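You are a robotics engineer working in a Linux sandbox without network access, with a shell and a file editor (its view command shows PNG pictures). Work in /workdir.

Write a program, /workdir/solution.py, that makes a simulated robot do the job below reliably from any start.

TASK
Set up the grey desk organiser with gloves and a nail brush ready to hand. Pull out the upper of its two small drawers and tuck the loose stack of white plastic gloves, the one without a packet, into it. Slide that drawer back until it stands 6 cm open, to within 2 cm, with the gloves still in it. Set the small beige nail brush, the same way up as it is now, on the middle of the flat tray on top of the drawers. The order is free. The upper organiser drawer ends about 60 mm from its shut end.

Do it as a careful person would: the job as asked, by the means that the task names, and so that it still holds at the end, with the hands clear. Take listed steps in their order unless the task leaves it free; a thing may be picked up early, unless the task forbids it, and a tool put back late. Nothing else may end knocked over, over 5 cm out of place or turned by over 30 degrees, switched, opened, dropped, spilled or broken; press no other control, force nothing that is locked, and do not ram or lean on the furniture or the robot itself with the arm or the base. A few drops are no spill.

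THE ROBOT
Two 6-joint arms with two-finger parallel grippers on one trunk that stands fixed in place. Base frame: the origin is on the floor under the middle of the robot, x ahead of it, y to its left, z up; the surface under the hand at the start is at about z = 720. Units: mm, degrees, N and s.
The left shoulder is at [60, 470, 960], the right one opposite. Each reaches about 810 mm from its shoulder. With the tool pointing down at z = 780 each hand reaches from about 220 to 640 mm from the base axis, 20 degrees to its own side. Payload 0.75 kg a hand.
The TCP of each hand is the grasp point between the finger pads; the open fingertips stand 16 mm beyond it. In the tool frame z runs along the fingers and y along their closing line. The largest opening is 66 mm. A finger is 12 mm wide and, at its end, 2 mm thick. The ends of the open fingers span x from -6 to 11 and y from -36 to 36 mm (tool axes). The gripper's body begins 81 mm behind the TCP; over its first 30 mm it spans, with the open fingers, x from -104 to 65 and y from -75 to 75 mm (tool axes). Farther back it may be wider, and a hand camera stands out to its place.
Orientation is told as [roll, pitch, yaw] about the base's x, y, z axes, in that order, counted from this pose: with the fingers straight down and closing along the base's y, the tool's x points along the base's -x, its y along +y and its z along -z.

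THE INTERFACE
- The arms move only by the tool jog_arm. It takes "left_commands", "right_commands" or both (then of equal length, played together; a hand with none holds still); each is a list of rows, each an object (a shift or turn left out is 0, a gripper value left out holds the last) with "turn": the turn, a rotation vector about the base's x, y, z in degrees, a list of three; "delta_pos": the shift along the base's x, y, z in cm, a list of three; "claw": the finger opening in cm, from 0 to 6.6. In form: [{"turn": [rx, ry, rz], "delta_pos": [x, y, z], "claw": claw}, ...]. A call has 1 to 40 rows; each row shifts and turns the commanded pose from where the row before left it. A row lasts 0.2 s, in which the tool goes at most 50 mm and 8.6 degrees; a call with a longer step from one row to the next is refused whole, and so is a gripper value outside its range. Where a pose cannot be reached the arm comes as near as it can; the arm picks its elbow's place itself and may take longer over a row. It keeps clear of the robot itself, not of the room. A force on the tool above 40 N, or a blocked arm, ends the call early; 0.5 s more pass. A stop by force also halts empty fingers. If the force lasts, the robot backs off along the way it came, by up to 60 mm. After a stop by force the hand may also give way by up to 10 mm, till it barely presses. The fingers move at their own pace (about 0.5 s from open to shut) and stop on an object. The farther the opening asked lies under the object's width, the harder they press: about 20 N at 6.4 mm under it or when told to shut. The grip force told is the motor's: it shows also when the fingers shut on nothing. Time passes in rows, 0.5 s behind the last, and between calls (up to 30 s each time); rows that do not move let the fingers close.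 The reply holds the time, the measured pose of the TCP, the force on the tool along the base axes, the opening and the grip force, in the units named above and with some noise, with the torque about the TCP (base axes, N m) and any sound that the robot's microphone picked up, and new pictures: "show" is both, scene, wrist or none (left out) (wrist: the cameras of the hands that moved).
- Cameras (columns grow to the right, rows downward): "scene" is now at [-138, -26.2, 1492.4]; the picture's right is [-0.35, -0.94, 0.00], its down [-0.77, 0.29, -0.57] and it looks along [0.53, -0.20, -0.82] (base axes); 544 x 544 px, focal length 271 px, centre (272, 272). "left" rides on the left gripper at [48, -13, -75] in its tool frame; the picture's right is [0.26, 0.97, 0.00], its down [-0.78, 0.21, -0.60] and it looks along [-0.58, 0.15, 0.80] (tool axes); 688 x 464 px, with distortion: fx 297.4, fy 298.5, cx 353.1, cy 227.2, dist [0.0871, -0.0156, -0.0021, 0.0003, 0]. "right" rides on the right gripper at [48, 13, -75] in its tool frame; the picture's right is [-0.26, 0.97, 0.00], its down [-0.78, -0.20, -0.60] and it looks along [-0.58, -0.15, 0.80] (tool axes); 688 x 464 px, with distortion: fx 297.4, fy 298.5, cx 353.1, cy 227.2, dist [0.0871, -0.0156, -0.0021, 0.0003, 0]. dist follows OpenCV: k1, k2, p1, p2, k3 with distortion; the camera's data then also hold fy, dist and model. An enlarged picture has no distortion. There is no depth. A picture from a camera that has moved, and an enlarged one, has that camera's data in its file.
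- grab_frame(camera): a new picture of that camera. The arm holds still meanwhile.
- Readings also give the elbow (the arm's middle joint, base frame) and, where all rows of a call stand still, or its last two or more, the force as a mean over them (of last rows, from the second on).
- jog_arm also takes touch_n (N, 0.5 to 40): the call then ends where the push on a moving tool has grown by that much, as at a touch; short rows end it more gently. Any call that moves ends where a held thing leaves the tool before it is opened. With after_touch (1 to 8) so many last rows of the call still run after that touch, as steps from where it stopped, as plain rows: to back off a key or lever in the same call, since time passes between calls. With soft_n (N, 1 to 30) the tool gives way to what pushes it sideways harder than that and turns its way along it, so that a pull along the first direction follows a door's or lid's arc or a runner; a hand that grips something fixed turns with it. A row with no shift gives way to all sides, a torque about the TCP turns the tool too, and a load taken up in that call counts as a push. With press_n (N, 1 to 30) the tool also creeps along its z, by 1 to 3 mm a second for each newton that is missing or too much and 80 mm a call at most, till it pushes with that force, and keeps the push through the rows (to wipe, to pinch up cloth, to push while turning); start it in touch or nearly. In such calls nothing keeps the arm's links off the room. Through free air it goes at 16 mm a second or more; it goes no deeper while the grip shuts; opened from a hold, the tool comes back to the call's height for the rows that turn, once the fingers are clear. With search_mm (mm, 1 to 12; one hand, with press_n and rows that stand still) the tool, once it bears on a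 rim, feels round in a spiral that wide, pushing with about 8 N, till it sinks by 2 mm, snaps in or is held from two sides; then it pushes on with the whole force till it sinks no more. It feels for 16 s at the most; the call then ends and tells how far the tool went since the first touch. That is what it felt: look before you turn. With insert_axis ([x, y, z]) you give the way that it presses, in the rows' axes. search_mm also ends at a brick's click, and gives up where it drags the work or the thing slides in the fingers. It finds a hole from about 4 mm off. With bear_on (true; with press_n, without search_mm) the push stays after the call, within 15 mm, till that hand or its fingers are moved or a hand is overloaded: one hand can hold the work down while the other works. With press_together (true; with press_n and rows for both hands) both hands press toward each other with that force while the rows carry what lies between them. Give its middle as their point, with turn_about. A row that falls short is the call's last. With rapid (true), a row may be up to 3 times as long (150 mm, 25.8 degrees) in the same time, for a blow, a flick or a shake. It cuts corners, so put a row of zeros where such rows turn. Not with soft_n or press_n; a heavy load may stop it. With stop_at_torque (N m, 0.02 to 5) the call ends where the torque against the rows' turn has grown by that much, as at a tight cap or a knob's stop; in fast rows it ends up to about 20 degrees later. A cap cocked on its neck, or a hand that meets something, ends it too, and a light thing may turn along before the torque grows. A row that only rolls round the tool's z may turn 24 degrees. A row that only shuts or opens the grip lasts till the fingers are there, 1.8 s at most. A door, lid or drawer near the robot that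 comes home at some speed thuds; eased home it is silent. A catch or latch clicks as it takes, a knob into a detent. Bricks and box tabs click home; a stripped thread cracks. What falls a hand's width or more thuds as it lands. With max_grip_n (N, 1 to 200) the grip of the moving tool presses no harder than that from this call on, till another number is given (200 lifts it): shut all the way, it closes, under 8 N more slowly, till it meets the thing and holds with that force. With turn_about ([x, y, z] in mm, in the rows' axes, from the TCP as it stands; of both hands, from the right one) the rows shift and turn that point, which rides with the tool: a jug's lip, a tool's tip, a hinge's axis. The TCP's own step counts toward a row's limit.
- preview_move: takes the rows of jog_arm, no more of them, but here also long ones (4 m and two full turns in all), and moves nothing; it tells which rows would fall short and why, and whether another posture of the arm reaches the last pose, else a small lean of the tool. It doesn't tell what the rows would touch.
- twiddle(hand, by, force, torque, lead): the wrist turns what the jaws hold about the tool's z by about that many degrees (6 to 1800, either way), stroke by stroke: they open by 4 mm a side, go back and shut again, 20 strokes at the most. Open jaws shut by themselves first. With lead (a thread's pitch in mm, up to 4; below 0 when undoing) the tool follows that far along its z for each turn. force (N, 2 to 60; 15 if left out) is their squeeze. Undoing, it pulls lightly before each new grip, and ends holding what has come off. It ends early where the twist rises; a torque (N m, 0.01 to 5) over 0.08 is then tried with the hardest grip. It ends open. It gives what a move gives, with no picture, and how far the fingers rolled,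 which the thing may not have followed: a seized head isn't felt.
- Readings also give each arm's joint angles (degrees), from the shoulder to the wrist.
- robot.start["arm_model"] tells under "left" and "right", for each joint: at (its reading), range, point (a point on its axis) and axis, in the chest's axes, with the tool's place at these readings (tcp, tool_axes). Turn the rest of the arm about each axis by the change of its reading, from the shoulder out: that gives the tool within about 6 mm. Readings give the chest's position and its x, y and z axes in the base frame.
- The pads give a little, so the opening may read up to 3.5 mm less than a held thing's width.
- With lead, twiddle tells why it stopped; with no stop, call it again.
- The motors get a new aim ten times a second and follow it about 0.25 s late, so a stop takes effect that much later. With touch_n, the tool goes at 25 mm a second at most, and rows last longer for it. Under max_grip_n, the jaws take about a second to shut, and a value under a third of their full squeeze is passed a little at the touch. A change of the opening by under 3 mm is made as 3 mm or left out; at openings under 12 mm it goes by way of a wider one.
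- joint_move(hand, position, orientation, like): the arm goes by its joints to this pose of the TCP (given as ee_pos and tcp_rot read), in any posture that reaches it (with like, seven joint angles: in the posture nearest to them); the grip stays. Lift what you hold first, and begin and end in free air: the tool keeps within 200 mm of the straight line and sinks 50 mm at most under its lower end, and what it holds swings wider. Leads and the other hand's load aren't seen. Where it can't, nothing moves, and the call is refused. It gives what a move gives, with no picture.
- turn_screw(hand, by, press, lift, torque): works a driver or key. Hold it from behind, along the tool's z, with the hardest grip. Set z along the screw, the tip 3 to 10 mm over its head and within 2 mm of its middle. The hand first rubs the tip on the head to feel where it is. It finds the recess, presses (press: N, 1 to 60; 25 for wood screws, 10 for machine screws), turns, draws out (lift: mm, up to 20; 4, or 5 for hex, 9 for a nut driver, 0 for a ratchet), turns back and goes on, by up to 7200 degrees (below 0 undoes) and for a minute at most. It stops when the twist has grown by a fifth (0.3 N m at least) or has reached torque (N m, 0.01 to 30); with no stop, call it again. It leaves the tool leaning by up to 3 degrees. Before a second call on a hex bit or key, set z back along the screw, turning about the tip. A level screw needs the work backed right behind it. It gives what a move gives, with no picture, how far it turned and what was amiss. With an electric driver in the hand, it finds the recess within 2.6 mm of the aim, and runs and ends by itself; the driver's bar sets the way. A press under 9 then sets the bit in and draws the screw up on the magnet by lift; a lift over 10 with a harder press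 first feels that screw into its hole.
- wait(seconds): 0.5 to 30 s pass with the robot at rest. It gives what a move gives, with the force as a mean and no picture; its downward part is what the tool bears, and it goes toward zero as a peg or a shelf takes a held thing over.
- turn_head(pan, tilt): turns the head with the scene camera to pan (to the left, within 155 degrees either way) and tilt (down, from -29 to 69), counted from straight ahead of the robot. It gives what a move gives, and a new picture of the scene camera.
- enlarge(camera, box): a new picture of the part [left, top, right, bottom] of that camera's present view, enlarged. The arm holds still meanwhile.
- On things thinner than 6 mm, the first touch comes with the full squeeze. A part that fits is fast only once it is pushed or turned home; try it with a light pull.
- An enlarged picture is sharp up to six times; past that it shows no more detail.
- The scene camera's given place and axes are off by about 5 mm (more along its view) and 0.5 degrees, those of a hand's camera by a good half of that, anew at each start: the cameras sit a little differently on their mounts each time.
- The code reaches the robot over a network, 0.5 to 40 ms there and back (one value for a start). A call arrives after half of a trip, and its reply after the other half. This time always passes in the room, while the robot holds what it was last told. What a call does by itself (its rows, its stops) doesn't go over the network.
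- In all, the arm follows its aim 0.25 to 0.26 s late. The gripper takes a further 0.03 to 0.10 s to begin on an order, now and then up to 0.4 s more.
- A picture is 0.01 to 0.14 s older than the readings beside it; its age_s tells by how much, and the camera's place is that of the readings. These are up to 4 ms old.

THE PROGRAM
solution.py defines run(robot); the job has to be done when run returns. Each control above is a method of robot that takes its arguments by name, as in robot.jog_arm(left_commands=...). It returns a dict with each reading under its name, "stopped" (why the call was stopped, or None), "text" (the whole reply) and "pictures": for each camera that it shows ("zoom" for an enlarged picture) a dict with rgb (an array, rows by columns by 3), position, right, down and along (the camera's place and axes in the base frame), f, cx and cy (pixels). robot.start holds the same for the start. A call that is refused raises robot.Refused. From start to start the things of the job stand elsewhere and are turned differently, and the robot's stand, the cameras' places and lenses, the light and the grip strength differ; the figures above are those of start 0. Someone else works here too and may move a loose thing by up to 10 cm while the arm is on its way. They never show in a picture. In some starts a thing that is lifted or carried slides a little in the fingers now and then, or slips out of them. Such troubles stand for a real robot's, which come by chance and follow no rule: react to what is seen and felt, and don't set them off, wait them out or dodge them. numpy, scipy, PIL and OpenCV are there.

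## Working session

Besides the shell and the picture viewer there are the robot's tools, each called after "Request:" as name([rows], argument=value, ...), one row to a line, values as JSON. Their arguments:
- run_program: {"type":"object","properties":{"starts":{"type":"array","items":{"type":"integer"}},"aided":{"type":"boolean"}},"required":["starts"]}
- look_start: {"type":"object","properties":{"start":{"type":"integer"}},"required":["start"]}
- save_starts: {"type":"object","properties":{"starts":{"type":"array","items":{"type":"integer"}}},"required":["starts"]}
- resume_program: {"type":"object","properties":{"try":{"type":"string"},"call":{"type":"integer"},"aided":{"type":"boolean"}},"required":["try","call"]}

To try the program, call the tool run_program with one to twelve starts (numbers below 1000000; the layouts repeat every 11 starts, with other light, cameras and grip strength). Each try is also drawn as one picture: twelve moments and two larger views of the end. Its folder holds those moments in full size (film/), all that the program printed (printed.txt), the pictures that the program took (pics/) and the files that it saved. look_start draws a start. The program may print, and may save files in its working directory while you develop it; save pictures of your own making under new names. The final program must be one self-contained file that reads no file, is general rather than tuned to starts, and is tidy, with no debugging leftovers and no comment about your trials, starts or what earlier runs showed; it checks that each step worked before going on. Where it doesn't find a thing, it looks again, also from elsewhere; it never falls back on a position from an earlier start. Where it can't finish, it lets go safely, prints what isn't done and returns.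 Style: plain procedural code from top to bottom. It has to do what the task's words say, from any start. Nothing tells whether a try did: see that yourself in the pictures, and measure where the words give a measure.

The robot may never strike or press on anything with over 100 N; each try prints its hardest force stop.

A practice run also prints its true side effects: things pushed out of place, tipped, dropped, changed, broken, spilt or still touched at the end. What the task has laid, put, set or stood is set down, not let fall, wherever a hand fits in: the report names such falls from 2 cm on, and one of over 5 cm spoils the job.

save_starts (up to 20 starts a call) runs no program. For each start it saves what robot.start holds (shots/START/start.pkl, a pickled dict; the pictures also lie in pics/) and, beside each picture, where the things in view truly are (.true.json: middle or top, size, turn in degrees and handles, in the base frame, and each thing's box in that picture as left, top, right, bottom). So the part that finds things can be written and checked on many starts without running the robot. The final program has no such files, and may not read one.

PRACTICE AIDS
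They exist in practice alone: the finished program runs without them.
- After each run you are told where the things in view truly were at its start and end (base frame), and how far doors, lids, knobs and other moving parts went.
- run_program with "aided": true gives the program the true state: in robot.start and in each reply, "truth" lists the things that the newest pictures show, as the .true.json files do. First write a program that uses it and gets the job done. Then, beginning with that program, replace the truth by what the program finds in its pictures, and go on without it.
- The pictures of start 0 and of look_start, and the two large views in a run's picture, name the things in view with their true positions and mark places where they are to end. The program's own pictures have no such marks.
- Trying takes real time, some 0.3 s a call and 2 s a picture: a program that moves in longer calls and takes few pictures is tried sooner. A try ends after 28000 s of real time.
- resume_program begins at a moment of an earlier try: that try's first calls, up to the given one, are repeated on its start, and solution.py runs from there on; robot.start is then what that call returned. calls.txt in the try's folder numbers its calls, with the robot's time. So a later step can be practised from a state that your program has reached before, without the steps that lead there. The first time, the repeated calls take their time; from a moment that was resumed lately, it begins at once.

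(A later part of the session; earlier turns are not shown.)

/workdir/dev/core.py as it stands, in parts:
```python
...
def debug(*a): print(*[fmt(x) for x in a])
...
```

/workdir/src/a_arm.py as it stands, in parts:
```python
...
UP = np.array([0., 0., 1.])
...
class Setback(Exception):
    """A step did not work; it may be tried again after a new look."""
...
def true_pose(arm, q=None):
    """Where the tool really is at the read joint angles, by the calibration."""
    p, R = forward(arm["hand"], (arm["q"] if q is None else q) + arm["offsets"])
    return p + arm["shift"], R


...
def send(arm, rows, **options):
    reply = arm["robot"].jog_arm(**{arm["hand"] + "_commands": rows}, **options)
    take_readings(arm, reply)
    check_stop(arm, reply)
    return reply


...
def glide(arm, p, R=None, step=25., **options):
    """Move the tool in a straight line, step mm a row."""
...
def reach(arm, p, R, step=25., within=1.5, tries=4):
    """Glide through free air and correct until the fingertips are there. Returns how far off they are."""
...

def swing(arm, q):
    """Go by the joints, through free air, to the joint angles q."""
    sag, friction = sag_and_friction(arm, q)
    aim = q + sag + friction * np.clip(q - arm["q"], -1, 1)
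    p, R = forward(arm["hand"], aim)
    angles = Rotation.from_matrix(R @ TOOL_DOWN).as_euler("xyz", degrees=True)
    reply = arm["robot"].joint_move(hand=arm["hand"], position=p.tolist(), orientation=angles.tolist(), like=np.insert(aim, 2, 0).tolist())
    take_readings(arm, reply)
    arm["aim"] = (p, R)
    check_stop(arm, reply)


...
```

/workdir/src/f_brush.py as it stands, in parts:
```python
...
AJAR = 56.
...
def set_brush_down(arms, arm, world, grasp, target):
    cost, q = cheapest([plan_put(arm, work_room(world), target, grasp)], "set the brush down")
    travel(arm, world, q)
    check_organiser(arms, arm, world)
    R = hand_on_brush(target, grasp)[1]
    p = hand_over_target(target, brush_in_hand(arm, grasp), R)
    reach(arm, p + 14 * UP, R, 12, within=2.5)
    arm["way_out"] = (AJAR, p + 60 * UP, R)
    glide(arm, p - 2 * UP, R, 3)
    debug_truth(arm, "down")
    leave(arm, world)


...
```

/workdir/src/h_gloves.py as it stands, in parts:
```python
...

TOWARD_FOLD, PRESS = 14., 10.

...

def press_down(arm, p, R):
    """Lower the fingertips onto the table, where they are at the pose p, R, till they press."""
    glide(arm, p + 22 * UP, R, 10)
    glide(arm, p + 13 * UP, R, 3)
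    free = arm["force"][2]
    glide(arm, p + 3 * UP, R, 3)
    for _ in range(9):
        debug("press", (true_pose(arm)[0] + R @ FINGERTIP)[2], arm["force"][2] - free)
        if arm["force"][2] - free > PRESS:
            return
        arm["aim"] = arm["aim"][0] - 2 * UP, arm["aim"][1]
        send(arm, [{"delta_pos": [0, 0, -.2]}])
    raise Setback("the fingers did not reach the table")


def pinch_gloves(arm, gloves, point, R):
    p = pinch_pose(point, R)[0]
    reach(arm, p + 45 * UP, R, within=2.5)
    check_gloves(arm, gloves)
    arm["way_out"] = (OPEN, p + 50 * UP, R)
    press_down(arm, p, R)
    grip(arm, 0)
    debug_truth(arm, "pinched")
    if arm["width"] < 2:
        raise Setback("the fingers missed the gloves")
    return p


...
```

View /tmp/m.png

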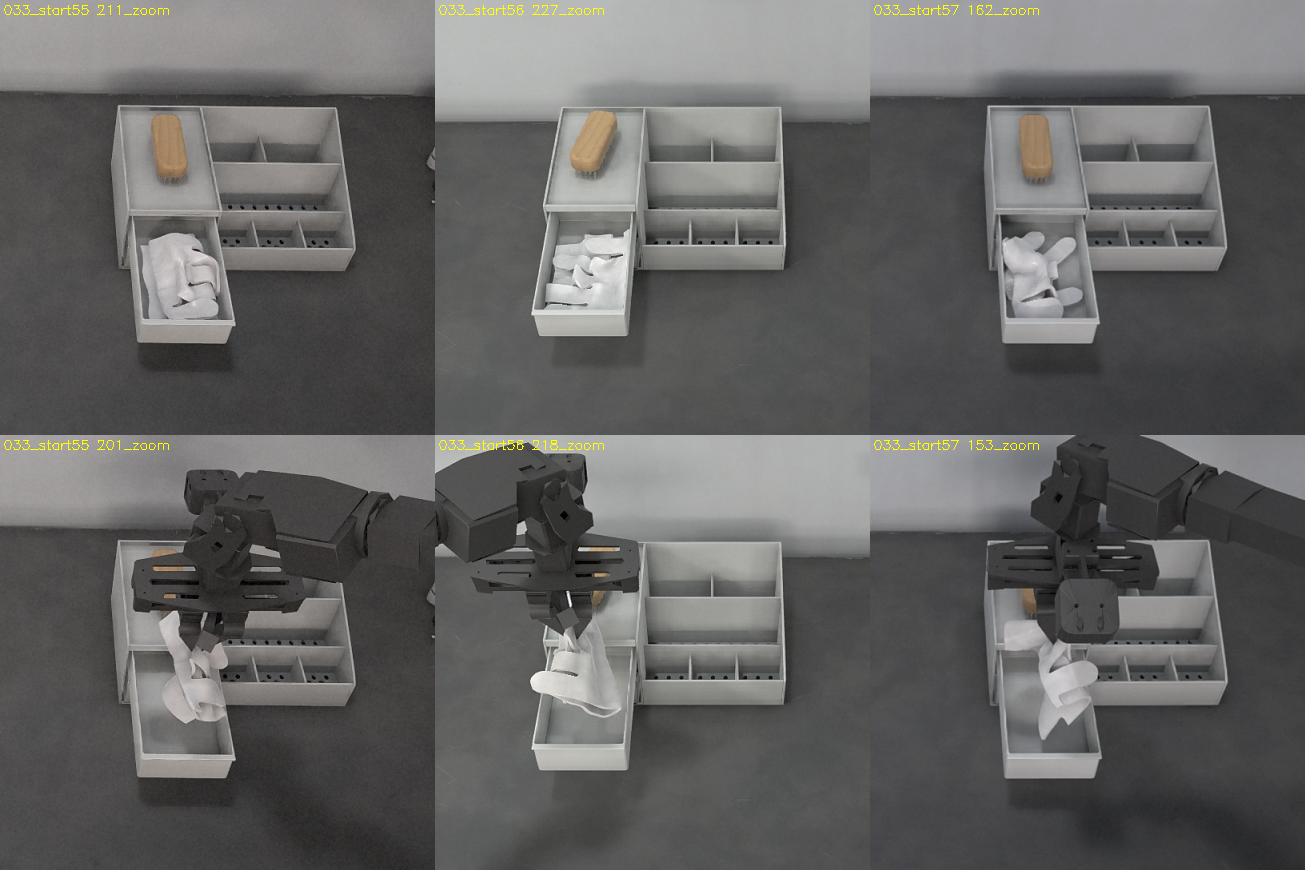

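```bash
cd /workdir; grep -v "^calibrated\|^    T" runs/033_start55/out.txt | cut -c1-200 | head -n 40; cat runs/033_start55/calls.txt | sed -n 1,12p | cut -c1-200
```

```text
WORLD [445.,-162.9,720.] -0.57 op 3.00 brush ([-43.1,243.3,0.] 172.51 0.96) gloves ([281.3,-289.5,723.] 16179.97 -90.13) False
    t 17.3 upper(0.00) nail ([415,83,737] 172.00 0) loose([279,-293,723] 726.00 [222,-226,722,219,-359,723,359,-349,723,339,-218,722])
fit 1 0.75 [-25.4,-11.9,-0.6] [-0.3,-5.6,-3.2]
fit 2 0.78 [-1.,1.2,-1.4] [-0.85,-0.23,-0.75]
fit 3 0.78 [1.5,0.9,-0.3] [-0.22,0.15,-0.07]
fit 4 0.71 [0.1,-0.3,1.3] [0.58,0.13,-0.15]
fit 5 0.78 [0.89,0.2,-0.73] [-0.01,-0.07,-0.17]
brush plan 4.36 left [0.,0.,25.] [-0.21,0.,-0.98] {place:[300.,-20.,720.] yaw:120 cost:4.28}
brush from hand {place:[400.2,82.,720.] yaw:171.05 overlap:0.98} {place:[404.3,80.8,720.] yaw:172.51 overlap:0.96}
brush from hand {place:[400.4,82.6,720.] yaw:171.13 overlap:0.98} {place:[400.2,82.,720.] yaw:171.05 overlap:0.98}
gripped tip [403.8,81.7,732.] w 34.90 F [-4.8,5.6,5.8] q [48.,47.,80.,-8.,48.,49.]
organiser share 85 0.97
organiser share 256 1.01
in hand [-0.8,1.7,1.1,0.1] 0.99
down tip [302.,-23.4,733.1] w 34.90 F [-1.2,3.9,5.3] q [61.,49.,75.,3.,47.,3.]
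WORLD [444.4,-162.7,720.] -0.68 op 3.00 brush ([-141.7,138.7,0.] 120.22 0.96) gloves ([281.4,-289.5,723.] 16185.74 -90.24) False
    t 117.6 upper(0.00) nail ([314,-21,737] 120.00 0) loose([279,-293,723] 726.00 [222,-226,722,219,-359,723,359,-349,723,339,-218,722])
fit 6 0.77 [-13.6,-0.9,4.5] [-1.9,2.4,1.7]
fit 7 0.84 [5.,4.6,2.1] [-0.53,0.23,-0.91]
fit 8 0.77 [-3.8,-0.,-2.5] [0.57,-0.5,0.35]
fit 9 0.84 [-2.,-1.3,-1.7] [-0.,-0.62,0.05]
fit 10 0.83 [-0.95,-0.88,-0.47] [0.29,-0.18,-0.1]
brush plan 0.28 right [0.,0.,25.] [0.41,0.,-0.91] {place:[536.4,-163.8,826.] yaw:-0.68 cost:0.00}
brush from hand {place:[304.6,-20.4,720.] yaw:119.54 overlap:0.95} {place:[304.4,-22.3,720.] yaw:120.22 overlap:0.96}
brush from hand {place:[305.7,-23.,720.] yaw:118.08 overlap:0.97} {place:[304.6,-20.4,720.] yaw:119.54 overlap:0.95}
gripped tip [304.6,-17.8,731.6] w 35.00 F [8.5,8.6,-2.4] q [52.,44.,89.,36.,39.,-91.]
organiser share 73 0.99
organiser share 247 1.00
in hand [1.5,11.,-1.1,-0.5] 0.99
down tip [538.2,-162.7,848.4] w 34.90 F [4.6,2.2,9.2] q [37.,36.,77.,-17.,46.,47.]
WORLD [444.2,-162.9,720.] -0.60 op 1.00 brush ([89.2,-2.2,106.] -0.69 0.91) gloves ([281.4,-289.5,723.] 16193.82 -90.34) False
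    t 176.7 upper(0.00) nail ([548,-162,843] 0.00 0) loose([279,-293,723] 726.00 [222,-226,722,219,-359,723,359,-349,723,339,-218,722])
lip plan 5.71 right [0.76,-0.64,-0.14]
fit 11 0.82 [0.,-1.3,1.4] [0.27,0.05,0.2]
lip tip [440.7,-161.9,818.4] w 2.20 F [-9.6,-14.4,8.8] q [63.,59.,76.,-73.,91.,46.]
pulled tip [390.4,-161.7,818.5] w 2.20 F [8.2,14.8,-12.2] q [68.,56.,83.,-69.,93.,51.]
WORLD [445.6,-162.8,720.] -0.77 op 48.00 brush ([90.,0.1,106.] -0.19 0.91) gloves ([281.3,-289.5,723.] 16187.57 -90.34) False
    t 206.8 upper(49.00) nail ([550,-163,843] 0.00 0) loose([279,-293,723] 726.00 [222,-226,722,219,-359,723,359,-349,723,339,-218,722])
stroke plan 0.56 right [0.,0.,-1.] [-1.,0.01,0.]
organiser share 140 0.98
1 1.4 s joint_move
2 2.8 s joint_move
3 4.1 s joint_move
4 5.8 s joint_move
5 7.3 s joint_move
6 9.0 s joint_move
7 10.1 s turn_head
8 12.5 s enlarge
9 15.9 s enlarge
10 16.2 s enlarge
11 17.3 s wait
12 38.4 s jog_arm
```

Request:
run_program(starts=[61,68,58,62], aided=true)

```text
start 61: the program ran to its end; ended at 288 s after 224 calls; force stops 1, the hardest at 40 N; side effects: none; picture: runs/034_start61/film.png
truly, at the start (base frame, mm): upper organiser drawer middle [578.0, -525.0, 789.0], slid to 0.0 (shut 0.0, open 145.0); loose stack of plastic gloves middle [132.0, -475.0, 723.0], its own corners [[139.0, -388.0, 722.0], [43.0, -479.0, 723.0], [149.0, -571.0, 723.0], [227.0, -465.0, 722.0]], 100% lying open; nail brush middle [426.0, -303.0, 737.0], turned 138.0 degrees; top tray of the organiser top [582.0, -528.0, 826.0], turned -135.0 degrees; glue stick middle [197.0, -935.0, 768.0], turned -115.0 degrees; pen middle [112.0, -904.0, 725.0], turned -139.0 degrees; pen middle [87.0, -886.0, 725.0], turned -129.0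 degrees; marker pen middle [129.0, -936.0, 729.0], turned -132.0 degrees; lid middle [223.0, -1064.0, 810.0], turned -175.0 degrees; antiseptic tube middle [173.0, -1029.0, 776.0], turned -165.0 degrees; eraser middle [141.0, -983.0, 726.0], turned -143.0 degrees; pill bottle middle [223.0, -1064.0, 768.0], turned -175.0 degrees
truly, at the end (base frame, mm): upper organiser drawer middle [535.0, -483.0, 789.0], slid to 62.8 (shut 0.0, open 145.0); loose stack of plastic gloves middle [525.0, -481.0, 789.0], its own corners [[535.0, -546.0, 782.0], [602.0, -492.0, 785.0], [500.0, -401.0, 782.0], [455.0, -464.0, 790.0]], 80% lying open; upper drawer top [536.0, -483.0, 778.0], turned -135.0 degrees; nail brush middle [583.0, -531.0, 843.0], turned 135.0 degrees; top tray of the organiser top [583.0, -531.0, 826.0], turned -135.0 degrees
truly, parts that move: upper organiser drawer slides from 0 (shut) to 145 (open) mm: 0 at the start, 0 to 140.7 on the way, 62.8 at the end; lower organiser drawer slides from 0 (shut) to 145 (open) mm: 0 at the start, 0 to 0.1 on the way, 0.1 at the end

start 68: the program ran to its end; ended at 212 s after 160 calls; force stops 0; side effects: none; picture: runs/034_start68/film.png
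truly, at the start (base frame, mm): upper organiser drawer middle [595.0, -122.0, 789.0], slid to 0.0 (shut 0.0, open 145.0); loose stack of plastic gloves middle [329.0, -293.0, 723.0], its own corners [[272.0, -226.0, 722.0], [269.0, -359.0, 723.0], [409.0, -349.0, 723.0], [389.0, -218.0, 722.0]], 100% lying open; nail brush middle [327.0, -42.0, 737.0], turned 59.0 degrees; top tray of the organiser top [600.0, -122.0, 826.0], turned -90.0 degrees; lower organiser drawer middle [595.0, -122.0, 739.0], slid to 0.0 (shut 0.0, open 145.0); desk organiser middle [600.0, -210.0, 776.0], turned -90.0 degrees
truly, at the end (base frame, mm): upper organiser drawer middle [533.0, -123.0, 789.0], slid to 63.9 (shut 0.0, open 145.0); loose stack of plastic gloves middle [525.0, -116.0, 793.0], its own corners [[555.0, -78.0, 803.0], [581.0, -91.0, 784.0], [453.0, -108.0, 782.0], [526.0, -130.0, 782.0]], 62% lying open; upper drawer top [534.0, -123.0, 778.0], turned -90.0 degrees; nail brush middle [601.0, -124.0, 843.0], turned -2.0 degrees; top tray of the organiser top [602.0, -123.0, 826.0], turned -90.0 degrees
truly, parts that move: upper organiser drawer slides from 0 (shut) to 145 (open) mm: 0 at the start, 0 to 145 on the way, 63.9 at the end; lower organiser drawer slides from 0 (shut) to 145 (open) mm: 0 at the start, 0 to 0 on the way, 0 at the end

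start 58: the program ran to its end; ended at 234 s after 171 calls; force stops 0; side effects: none; picture: runs/034_start58/film.png
truly, at the start (base frame, mm): upper organiser drawer middle [545.0, -15.0, 789.0], slid to 0.0 (shut 0.0, open 145.0); loose stack of plastic gloves middle [279.0, -393.0, 723.0], its own corners [[222.0, -326.0, 722.0], [220.0, -459.0, 723.0], [359.0, -449.0, 723.0], [339.0, -318.0, 722.0]], 100% lying open; nail brush middle [245.0, 206.0, 737.0], turned -19.0 degrees; top tray of the organiser top [550.0, -15.0, 826.0], turned -90.0 degrees; desk organiser middle [550.0, -103.0, 776.0], turned -90.0 degrees; lower organiser drawer middle [545.0, -15.0, 739.0], slid to 0.0 (shut 0.0, open 145.0); packet of large gloves middle [461.0, 292.0, 723.0], its own corners [[347.0, 200.0, 721.0], [463.0, 205.0, 720.0], [463.0, 380.0, 720.0], [349.0, 384.0, 726.0]], 75% lying open
truly, at the end (base frame, mm): upper organiser drawer middle [487.0, -15.0, 789.0], slid to 60.8 (shut 0.0, open 145.0); loose stack of plastic gloves middle [473.0, -9.0, 791.0], its own corners [[514.0, 1.0, 782.0], [528.0, 30.0, 799.0], [403.0, -6.0, 797.0], [410.0, 27.0, 794.0]], 73% lying open; upper drawer top [488.0, -15.0, 778.0], turned -90.0 degrees; nail brush middle [555.0, -14.0, 843.0], turned 155.0 degrees; top tray of the organiser top [552.0, -15.0, 826.0], turned -90.0 degrees
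truly, parts that move: upper organiser drawer slides from 0 (shut) to 145 (open) mm: 0 at the start, 0 to 140.6 on the way, 60.8 at the end; lower organiser drawer slides from 0 (shut) to 145 (open) mm: 0 at the start, 0 to 0.4 on the way, 0.4 at the end

start 62: the program ran to its end; ended at 360 s after 268 calls; force stops 0; side effects: none; picture: runs/034_start62/film.png
truly, at the start (base frame, mm): upper organiser drawer middle [651.0, 138.0, 789.0], slid to 0.0 (shut 0.0, open 145.0); loose stack of plastic gloves middle [329.0, -143.0, 723.0], its own corners [[272.0, -76.0, 722.0], [270.0, -209.0, 723.0], [409.0, -199.0, 723.0], [389.0, -68.0, 722.0]], 100% lying open; nail brush middle [581.0, 253.0, 737.0], turned 22.0 degrees; top tray of the organiser top [656.0, 138.0, 826.0], turned -90.0 degrees; desk organiser middle [656.0, 50.0, 776.0], turned -90.0 degrees; lower organiser drawer middle [651.0, 138.0, 739.0], slid to 0.0 (shut 0.0, open 145.0)
truly, at the end (base frame, mm): upper organiser drawer middle [589.0, 138.0, 789.0], slid to 64.2 (shut 0.0, open 145.0); loose stack of plastic gloves middle [567.0, 134.0, 790.0], its own corners [[514.0, 97.0, 782.0], [510.0, 97.0, 786.0], [646.0, 104.0, 784.0], [631.0, 95.0, 782.0]], 74% lying open; upper drawer top [590.0, 138.0, 778.0], turned -90.0 degrees; nail brush middle [652.0, 135.0, 843.0], turned 163.0 degrees; top tray of the organiser top [658.0, 138.0, 826.0], turned -90.0 degrees
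truly, parts that move: upper organiser drawer slides from 0 (shut) to 145 (open) mm: 0 at the start, 0 to 144 on the way, 64.2 at the end; lower organiser drawer slides from 0 (shut) to 145 (open) mm: 0 at the start, 0 to 0.4 on the way, 0.4 at the end
```

```bash
cd /workdir; cat > dev/brief.sh <<'E'
#!/bin/bash
# brief.sh dir... : the notable lines of a run
for d in "$@"; do echo "== $d"; grep -h "Setback\|Done\|Not done\|at drawer\|Error\|plan\|refused" $d/out.txt | cut -c1-${W:-150}; done
E
chmod +x dev/brief.sh; dev/brief.sh runs/034_*
```

```text
== runs/034_start58
brush plan 4.05 left [-22.,0.,25.] [0.59,0.,-0.81] {place:[549.8,-7.8,826.] yaw:-23.42 cost:0.92}
lip plan 4.20 left [0.76,-0.64,-0.14]
stroke plan 3.05 left [0.2,-0.35,-0.91] [-0.46,0.79,-0.41]
tuck plan 0.83 right 12 180 [-0.21,-0.01,-0.98] [-0.03,1.,0.]
at drawer 0.63 [] None
stroke plan 1.13 right [0.1,0.18,-0.98] [-0.49,-0.85,-0.21]
at drawer 0.72 [] None
Done.
== runs/034_start61
brush plan 0.05 right [0.,0.,25.] [0.,0.,-1.] {place:[589.1,-528.4,826.] yaw:134.73 cost:0.00}
drag plan 6.77 right [215.3,-470.7,723.] [-0.5,0.,-0.87] [0.,1.,0.] [137.7,57.5,-0.]
Setback: the right arm was stopped: stopped in row 1 (right hand): the force on the tool passed its limit at 40 N (the readings are from after the sto
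drag plan 8.14 right [216.,-468.9,723.] [-0.5,0.,-0.87] [0.,1.,0.] [137.8,57.9,-0.]
lip plan 0.75 right [0.98,-0.17,-0.03]
stroke plan 0.56 right [0.,0.,-1.] [-0.7,0.71,0.]
tuck plan 0.95 right 12 0 [-0.17,0.12,-0.98] [-0.6,-0.8,0.]
at drawer 0.62 [] None
stroke plan 0.56 right [0.,0.,-1.] [0.7,-0.71,0.]
at drawer 0.62 [] None
Done.
== runs/034_start62
brush plan 6.89 left [-22.,0.,25.] [0.74,0.,-0.67] {place:[647.1,135.7,826.] yaw:0.04 cost:0.00}
Setback: the left arm was stopped: stopped in row 5 (left hand): the held thing left the tool; the commanded pose is now the measured one
brush plan 7.33 left [-22.,0.,25.] [0.74,0.,-0.67] {place:[647.2,135.5,826.] yaw:-0.23 cost:0.00}
Setback: the left arm was stopped: stopped (left hand): the held thing left the tool; the commanded pose is now the measured one
brush plan 4.64 left [22.,-0.,25.] [-0.59,0.,-0.81] {place:[647.4,135.6,826.] yaw:167.88 cost:0.23}
Setback: the left arm has no free way
brush plan 4.65 left [22.,-0.,25.] [-0.59,0.,-0.81] {place:[647.2,135.4,826.] yaw:167.70 cost:0.23}
drag plan 0.82 right [329.6,-155.4,723.] [0.,0.,-1.] [0.,1.,0.] [1.2,81.4,-0.]
lip plan 0.77 left [0.98,-0.17,-0.03]
stroke plan 1.64 left [0.18,-0.1,-0.98] [0.24,-0.96,0.15]
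tuck plan 3.88 left 24 0 [0.4,-0.06,-0.91] [0.16,0.99,0.]
at drawer 0.47 [] None
stroke plan 0.91 left [0.,0.,-1.] [1.,-0.,0.]
at drawer 0.58 [] None
Done.
== runs/034_start68
brush plan 4.71 right [0.,0.,25.] [0.74,0.,-0.67] {place:[593.3,-119.3,826.] yaw:0.40 cost:0.00}
swing refused [51.6,17.,119.1,-51.8,-20.3,38.] [40.9,29.7,70.7,-46.2,39.7,71.2]
lip plan 0.98 right [0.94,0.34,-0.03]
stroke plan 0.99 right [0.,0.,-1.] [1.,0.,0.]
tuck plan 0.26 right 0 0 [0.,0.,-1.] [-0.04,1.,0.]
at drawer 0.59 [] None
stroke plan 0.56 right [0.,0.,-1.] [0.71,-0.7,0.]
at drawer 0.74 [] None
Done.
```

```bash
cd /workdir; grep -v "^calibrated\|^fit\|^press" runs/034_start61/out.txt | cut -c1-220 | sed -n 14,60p; grep -n "stop\|force" runs/034_start61/calls.txt | head
```

```text
    t 80.5 upper(0.00) nail ([582,-528,843] 135.00 0) loose([132,-475,723] 726.00 [139,-388,722,43,-479,723,149,-571,723,227,-465,722])
drag plan 6.77 right [215.3,-470.7,723.] [-0.5,0.,-0.87] [0.,1.,0.] [137.7,57.5,-0.]
gloves from hand ([191.2,-477.7,723.] 5743.47 -117.09 0.93) [184.3,-477.5,723.]
gloves fill 28599 0.92 0.91
Setback: the right arm was stopped: stopped in row 1 (right hand): the force on the tool passed its limit at 40 N (the readings are from after the stop); the commanded pose is now the measured one
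WORLD [524.5,-462.8,720.] -45.38 op 1.00 brush ([92.7,-1.3,106.] 133.60 0.91) gloves None False
    t 116.9 upper(0.00) nail ([582,-528,843] 135.00 0) loose([131,-478,723] 726.00 [143,-391,722,42,-477,722,143,-575,723,226,-472,722])
drag plan 8.14 right [216.,-468.9,723.] [-0.5,0.,-0.87] [0.,1.,0.] [137.8,57.9,-0.]
gloves from hand ([191.1,-479.8,723.] 5589.44 None 0.92) [185.1,-477.9,723.]
gloves fill 27653 0.93 0.91
pinched tip [216.1,-470.2,723.7] w 2.80 F [-3.6,-2.,20.1] q [-0.,27.,141.,-1.,40.,0.]
    T desk ([520,-590,776] -135.00) upper(0.00) nail ([582,-528,843] 135.00 0) loose([136,-478,724] 737.00 [148,-394,722,49,-483,722,157,-571,722,222,-470,729])
dragged tip [354.2,-409.6,725.4] w 2.80 F [-8.5,-2.8,7.1] q [9.,38.,109.,5.,61.,6.]
    T desk ([520,-590,776] -135.00) upper(0.00) nail ([582,-528,843] 135.00 0) loose([275,-421,724] 737.00 [283,-338,722,188,-431,722,301,-513,722,360,-409,730])
WORLD [525.2,-463.4,720.] -45.41 op 2.00 brush ([91.8,-0.9,106.] 136.52 0.93) gloves ([297.1,-424.2,723.] 16379.88 -126.85) False
    t 160.3 upper(0.00) nail ([582,-528,843] 135.00 0) loose([275,-422,724] 731.00 [280,-336,722,187,-431,722,298,-516,723,366,-408,731])
lip plan 0.75 right [0.98,-0.17,-0.03]
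lip tip [525.8,-461.3,819.] w 1.80 F [2.3,2.7,-1.1] q [29.,49.,108.,-94.,83.,68.]
    T desk ([522,-593,777] -136.00) upper(-0.00) nail ([584,-531,843] 135.00 0) loose([275,-422,724] 731.00 [280,-336,722,187,-431,722,298,-516,723,366,-408,731])
pulled tip [488.5,-425.5,818.5] w 2.10 F [9.4,5.2,-8.3] q [37.,49.,111.,-87.,86.,70.]
    T desk ([520,-593,776] -135.00) upper(50.20) nail ([583,-531,843] 135.00 0) loose([275,-422,724] 731.00 [280,-336,722,187,-431,722,298,-516,723,366,-408,731])
WORLD [525.1,-464.8,720.] -45.42 op 49.00 brush ([92.3,0.4,106.] 133.54 0.91) gloves ([297.1,-424.2,723.] 16390.48 -126.88) False
    t 192.4 upper(49.90) nail ([583,-531,843] 135.00 0) loose([275,-422,724] 731.00 [280,-336,722,187,-431,722,298,-516,723,366,-408,731])
stroke plan 0.56 right [0.,0.,-1.] [-0.7,0.71,0.]
organiser share 124 0.99
organiser share 182 1.00
slid tip [433.1,-372.3,807.3] w 0.00 F [14.6,2.1,-5.9] q [15.,18.,114.,0.,45.,60.]
    T desk ([520,-593,776] -135.00) upper(140.50) nail ([583,-531,843] 135.00 0) loose([275,-422,724] 731.00 [280,-336,722,187,-431,722,298,-516,723,366,-408,731])
WORLD [525.5,-465.2,720.] -45.68 op 140.00 brush ([91.6,0.6,106.] 133.54 0.91) gloves ([297.1,-424.2,723.] 16409.50 -126.86) False
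    t 218.8 upper(140.60) nail ([583,-531,843] 135.00 0) loose([275,-422,724] 731.00 [280,-336,722,187,-431,722,298,-516,723,366,-408,731])
tuck plan 0.95 right 12 0 [-0.17,0.12,-0.98] [-0.6,-0.8,0.]
gloves from hand ([287.,-422.1,723.] 19427.05 -124.70 0.98) [297.1,-424.2,723.]
gloves fill 68885 0.95 0.95
pinched tip [278.2,-431.3,724.1] w 11.50 F [-6.7,-1.1,25.2] q [3.,19.,145.,19.,23.,-158.]
    T desk ([520,-593,776] -135.00) upper(140.60) nail ([583,-531,843] 135.00 0) loose([274,-419,728] 756.00 [267,-348,722,199,-426,736,302,-498,722,352,-417,736])
over tip [476.9,-415.4,910.6] w 4.60 F [-1.2,-0.9,2.8] q [13.,10.,105.,-12.,58.,64.]
    T desk ([520,-593,776] -135.00) upper(140.60) nail ([583,-531,843] 135.00 0) loose([471,-423,884] 937.00 [505,-468,816,538,-437,900,430,-367,878,430,-400,807])
organiser share 77 1.00
organiser share 162 1.00
inside tip [477.2,-415.9,793.] w 4.40 F [0.2,0.7,6.2] q [12.,22.,112.,-16.,38.,70.]
    T desk ([520,-593,776] -135.00) upper(140.60) nail ([583,-531,843] 135.00 0) loose([467,-427,791] 820.00 [480,-490,782,538,-439,787,436,-354,785,400,-410,791])
at drawer 0.62 [] None
WORLD [525.3,-464.9,720.] -45.46 op 140.00 brush ([92.4,-1.,106.] 135.64 0.93) gloves None True
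    t 263.4 upper(140.70) nail ([583,-531,843] 135.00 0) loose([470,-425,789] 813.00 [480,-490,782,547,-437,785,445,-345,782,400,-409,790])
stroke plan 0.56 right [0.,0.,-1.] [0.7,-0.71,0.]
organiser share 78 0.98
organiser share 155 0.95
```

```bash
cd /workdir; grep -n -B8 -A1 "Setback" runs/034_start61/out.txt | cut -c1-200;  grep -v "^calibrated\|^fit\|^press" runs/034_start62/out.txt | cut -c1-220 | sed -n 1,50p; sed -n 70,95p runs/034_start61/calls.txt | tr '\n' ';'
```

```text
25-WORLD [525.2,-463.5,720.] -45.52 op 2.00 brush ([91.9,-1.1,106.] 135.05 0.93) gloves None False
26-    t 80.5 upper(0.00) nail ([582,-528,843] 135.00 0) loose([132,-475,723] 726.00 [139,-388,722,43,-479,723,149,-571,723,227,-465,722])
27-drag plan 6.77 right [215.3,-470.7,723.] [-0.5,0.,-0.87] [0.,1.,0.] [137.7,57.5,-0.]
28-gloves from hand ([191.2,-477.7,723.] 5743.47 -117.09 0.93) [184.3,-477.5,723.]
29-gloves fill 28599 0.92 0.91
30-press 725.24 1.10
31-press 724.24 4.80
32-press 723.85 15.90
33:Setback: the right arm was stopped: stopped in row 1 (right hand): the force on the tool passed its limit at 40 N (the readings are from after the stop); the commanded pose is now the measured one
34-WORLD [524.5,-462.8,720.] -45.38 op 1.00 brush ([92.7,-1.3,106.] 133.60 0.91) gloves None False
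WORLD [555.1,135.6,720.] 0.04 op 2.00 brush ([16.3,114.1,0.] 22.03 0.94) gloves ([329.1,-141.4,723.] 18510.17 -87.95) False
    t 15.8 upper(0.00) nail ([581,253,737] 22.00 0) loose([329,-143,723] 726.00 [272,-76,722,270,-209,723,409,-199,723,389,-68,722])
brush plan 6.89 left [-22.,0.,25.] [0.74,0.,-0.67] {place:[647.1,135.7,826.] yaw:0.04 cost:0.00}
brush from hand {place:[573.8,249.4,720.] yaw:22.02 overlap:0.98} {place:[571.2,249.8,720.] yaw:22.03 overlap:0.94}
brush from hand {place:[573.6,249.1,720.] yaw:21.78 overlap:0.99} {place:[573.8,249.4,720.] yaw:22.02 overlap:0.98}
gripped tip [565.,244.4,734.8] w 35.30 F [-6.4,4.8,5.4] q [35.,46.,99.,-99.,30.,-48.]
    T desk ([656,50,776] -90.00) upper(0.00) nail ([585,251,738] 12.00 4) loose([329,-143,723] 726.00 [272,-76,722,270,-209,723,409,-199,723,389,-68,722])
Setback: the left arm was stopped: stopped in row 5 (left hand): the held thing left the tool; the commanded pose is now the measured one
WORLD [555.2,135.9,720.] -0.23 op 2.00 brush ([18.6,106.8,0.] 9.52 0.92) gloves ([329.1,-141.4,723.] 18507.63 -87.90) False
    t 65.8 upper(0.00) nail ([584,247,737] 9.00 0) loose([329,-143,723] 726.00 [272,-76,722,270,-209,723,409,-199,723,389,-68,722])
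brush plan 7.33 left [-22.,0.,25.] [0.74,0.,-0.67] {place:[647.2,135.5,826.] yaw:-0.23 cost:0.00}
brush from hand {place:[576.4,242.6,720.] yaw:8.90 overlap:0.97} {place:[574.2,242.6,720.] yaw:9.52 overlap:0.92}
brush from hand {place:[576.5,242.9,720.] yaw:9.32 overlap:0.98} {place:[576.4,242.6,720.] yaw:8.90 overlap:0.97}
gripped tip [566.5,238.2,736.1] w 35.00 F [-10.9,7.4,6.7] q [31.,45.,103.,-123.,23.,-37.]
    T desk ([656,50,776] -90.00) upper(0.00) nail ([582,240,737] -6.00 0) loose([329,-143,723] 726.00 [272,-76,722,270,-209,723,409,-199,723,389,-68,722])
Setback: the left arm was stopped: stopped (left hand): the held thing left the tool; the commanded pose is now the measured one
WORLD [555.4,135.8,720.] -0.12 op 2.00 brush ([-27.,79.2,0.] 57.72 0.96) gloves ([329.1,-141.4,723.] 18507.21 -87.88) False
    t 103.1 upper(0.00) nail ([538,218,737] 58.00 0) loose([329,-143,723] 726.00 [272,-76,722,270,-209,723,409,-199,723,389,-68,722])
brush plan 4.64 left [22.,-0.,25.] [-0.59,0.,-0.81] {place:[647.4,135.6,826.] yaw:167.88 cost:0.23}
Setback: the left arm has no free way
WORLD [555.2,135.9,720.] -0.30 op 2.00 brush ([-27.1,78.9,0.] 57.72 0.96) gloves ([329.1,-141.4,723.] 18508.70 -87.88) False
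    t 111.1 upper(0.00) nail ([538,218,737] 58.00 0) loose([329,-143,723] 726.00 [272,-76,722,270,-209,723,409,-199,723,389,-68,722])
brush plan 4.65 left [22.,-0.,25.] [-0.59,0.,-0.81] {place:[647.2,135.4,826.] yaw:167.70 cost:0.23}
brush from hand {place:[530.3,214.7,720.] yaw:58.28 overlap:0.98} {place:[528.6,214.9,720.] yaw:57.72 overlap:0.96}
brush from hand {place:[530.2,215.,720.] yaw:58.22 overlap:0.98} {place:[530.3,214.7,720.] yaw:58.28 overlap:0.98}
gripped tip [540.7,224.8,733.4] w 35.30 F [-6.,1.4,4.2] q [12.,58.,66.,41.,65.,66.]
    T desk ([656,50,776] -90.00) upper(0.00) nail ([542,215,737] 70.00 1) loose([329,-143,723] 726.00 [272,-76,722,270,-209,723,409,-199,723,389,-68,722])
organiser share 60 1.00
organiser share 238 1.01
in hand [-5.9,5.8,12.7,2.3] 0.97
down tip [632.5,140.2,850.1] w 35.00 F [5.8,-4.5,4.3] q [33.,47.,63.,-20.,38.,-146.]
    T desk ([656,50,776] -90.00) upper(0.00) nail ([653,139,854] 164.00 1) loose([329,-143,723] 726.00 [272,-76,722,270,-209,723,409,-199,723,389,-68,722])
WORLD [555.1,135.8,720.] -0.15 op 2.00 brush ([83.9,-3.5,106.] 165.41 0.93) gloves ([329.1,-141.4,723.] 18509.26 -87.84) False
    t 149.4 upper(0.00) nail ([650,135,843] 163.00 0) loose([329,-143,723] 726.00 [272,-76,722,270,-209,723,409,-199,723,389,-68,722])
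drag plan 0.82 right [329.6,-155.4,723.] [0.,0.,-1.] [0.,1.,0.] [1.2,81.4,-0.]
gloves from hand ([328.,-145.6,723.] 18814.54 -86.86 0.88) [329.1,-141.4,723.]
gloves fill 61903 0.96 0.95
pinched tip [333.7,-151.1,725.4] w 9.50 F [-3.8,-5.4,12.3] q [48.,37.,102.,1.,40.,46.]
    T desk ([656,50,776] -90.00) upper(0.00) nail ([650,135,843] 163.00 0) loose([335,-130,725] 740.00 [276,-69,722,281,-186,726,411,-173,722,390,-58,722])
dragged tip [332.8,-71.2,726.9] w 9.10 F [-8.8,-12.9,7.1] q [54.,45.,84.,1.,51.,52.]
    T desk ([656,50,776] -90.00) upper(0.00) nail ([650,135,843] 163.00 0) loose([334,-49,726] 741.00 [274,14,722,279,-106,725,410,-94,722,390,24,722])
WORLD [554.9,135.9,720.] -0.34 op 1.00 brush ([83.9,-2.9,106.] 162.72 0.92) gloves ([332.7,-55.9,723.] 17512.98 -87.32) False
    t 214.6 upper(0.00) nail ([650,135,843] 163.00 0) loose([332,-58,724] 733.00 [275,8,722,273,-120,723,410,-113,722,392,14,722])
lip plan 0.77 left [0.98,-0.17,-0.03]
lip tip [556.3,133.7,820.] w 1.90 F [-9.9,9.1,8.3] q [45.,52.,100.,-139.,65.,-108.]
    T desk ([658,50,776] -90.00) upper(-0.00) nail ([652,135,843] 163.00 0) loose([332,-58,724] 733.00 [275,8,722,273,-120,723,410,-113,722,392,14,722])
pulled tip [505.9,134.6,820.1] w 1.90 F [9.5,-9.4,-14.9] q [50.,49.,108.,-135.,70.,-105.]
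    T desk ([658,50,776] -90.00) upper(50.10) nail ([652,135,843] 163.00 0) loose([332,-58,724] 733.00 [275,8,722,273,-120,723,410,-113,722,392,14,722])
WORLD [556.3,135.9,720.] -0.33 op 50.00 brush ([85.1,-3.7,106.] 164.81 0.93) gloves ([332.7,-56.,723.] 17503.08 -87.09) False
    t 253.0 upper(50.30) nail ([652,135,843] 163.00 0) loose([332,-58,724] 733.00 [275,8,722,273,-120,723,410,-113,722,392,14,722])
70 95.2 s joint_move;71 96.5 s joint_move;72 97.5 s wait;73 97.5 s grab_frame;74 99.1 s jog_arm;75 99.8 s jog_arm;76 100.8 s wait;77 100.8 s grab_frame;78 102.0 s jog_arm;79 103.3 s jog_arm;80 104.6 s jog_arm;81 105.3 s jog_arm;82 106.2 s jog_arm;83 107.0 s jog_arm;84 107.9 s jog_arm;85 109.4 s jog_arm;86 110.8 s joint_move;87 112.1 s joint_move;88 113.1 s turn_head;89 113.1 s enlarge;90 115.7 s enlarge;91 116.9 s wait;92 118.4 s turn_head;93 120.4 s turn_head;94 121.9 s turn_head;95 123.6 s joint_move;
```

```bash
cd /workdir; python - <<'E'
import re
p='src/h_gloves.py'; s=open(p).read()
a=s.index('def press_down'); b=s.index('def pinch_gloves')
s=s[:a]+s[b:]
s=s.replace("    press_down(arm, p, R)\n","    press_down(arm, p, R, PRESS)\n").replace("TOWARD_FOLD, PRESS = 14., 10.","TOWARD_FOLD, PRESS = 14., 9.")
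open(p,'w').write(s)
p='src/a_arm.py'; s=open(p).read()
s=s.replace('''def swing(arm, q):''','''def press_down(arm, p, R, force):
    """Lower the tool, which should touch at about the pose p, R, till it presses with this force."""
    glide(arm, p + 22 * UP, R, 10)
    glide(arm, p + 13 * UP, R, 3)
    free = arm["force"][2]
    glide(arm, p + 3 * UP, R, 3)
    lowest = arm["aim"][0][2] - 24
    while arm["force"][2] - free < force:
        debug("press", (true_pose(arm)[0] - p)[2], arm["force"][2] - free)
        if arm["aim"][0][2] < lowest:
            raise Setback("the %s hand found nothing to bear on" % arm["hand"])
        step = np.clip((force + free - arm["force"][2]) / 3, 1.2, 2.5)
        arm["aim"] = arm["aim"][0] - step * UP, arm["aim"][1]
        send(arm, [{"delta_pos": [0, 0, -step / 10]}])
    debug("pressed", (true_pose(arm)[0] - p)[2], arm["force"][2] - free)


def swing(arm, q):''')
open(p,'w').write(s)
p='src/f_brush.py'; s=open(p).read()
s=s.replace('''    reach(arm, p + 14 * UP, R, 12, within=2.5)
    arm["way_out"] = (AJAR, p + 60 * UP, R)
    glide(arm, p - 2 * UP, R, 3)
''','''    reach(arm, p + 32 * UP, R, 12, within=2.5)
    arm["way_out"] = (AJAR, p + 60 * UP, R)
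    press_down(arm, p, R, 5.)
''')
open(p,'w').write(s)
E
cat > dev/res.py <<'E'
"""res.py dir... : one line per run from out.txt (aided) """
import sys,re
for d in sys.argv[1:]:
    L=open(d+'/out.txt').read().splitlines()
    print('==',d.split('/')[-1],L[-1][:100])
    for l in L:
        if l.startswith('Setback') or 'Error' in l: print('   ',l[:130])
E
```

```text
(no output)
```

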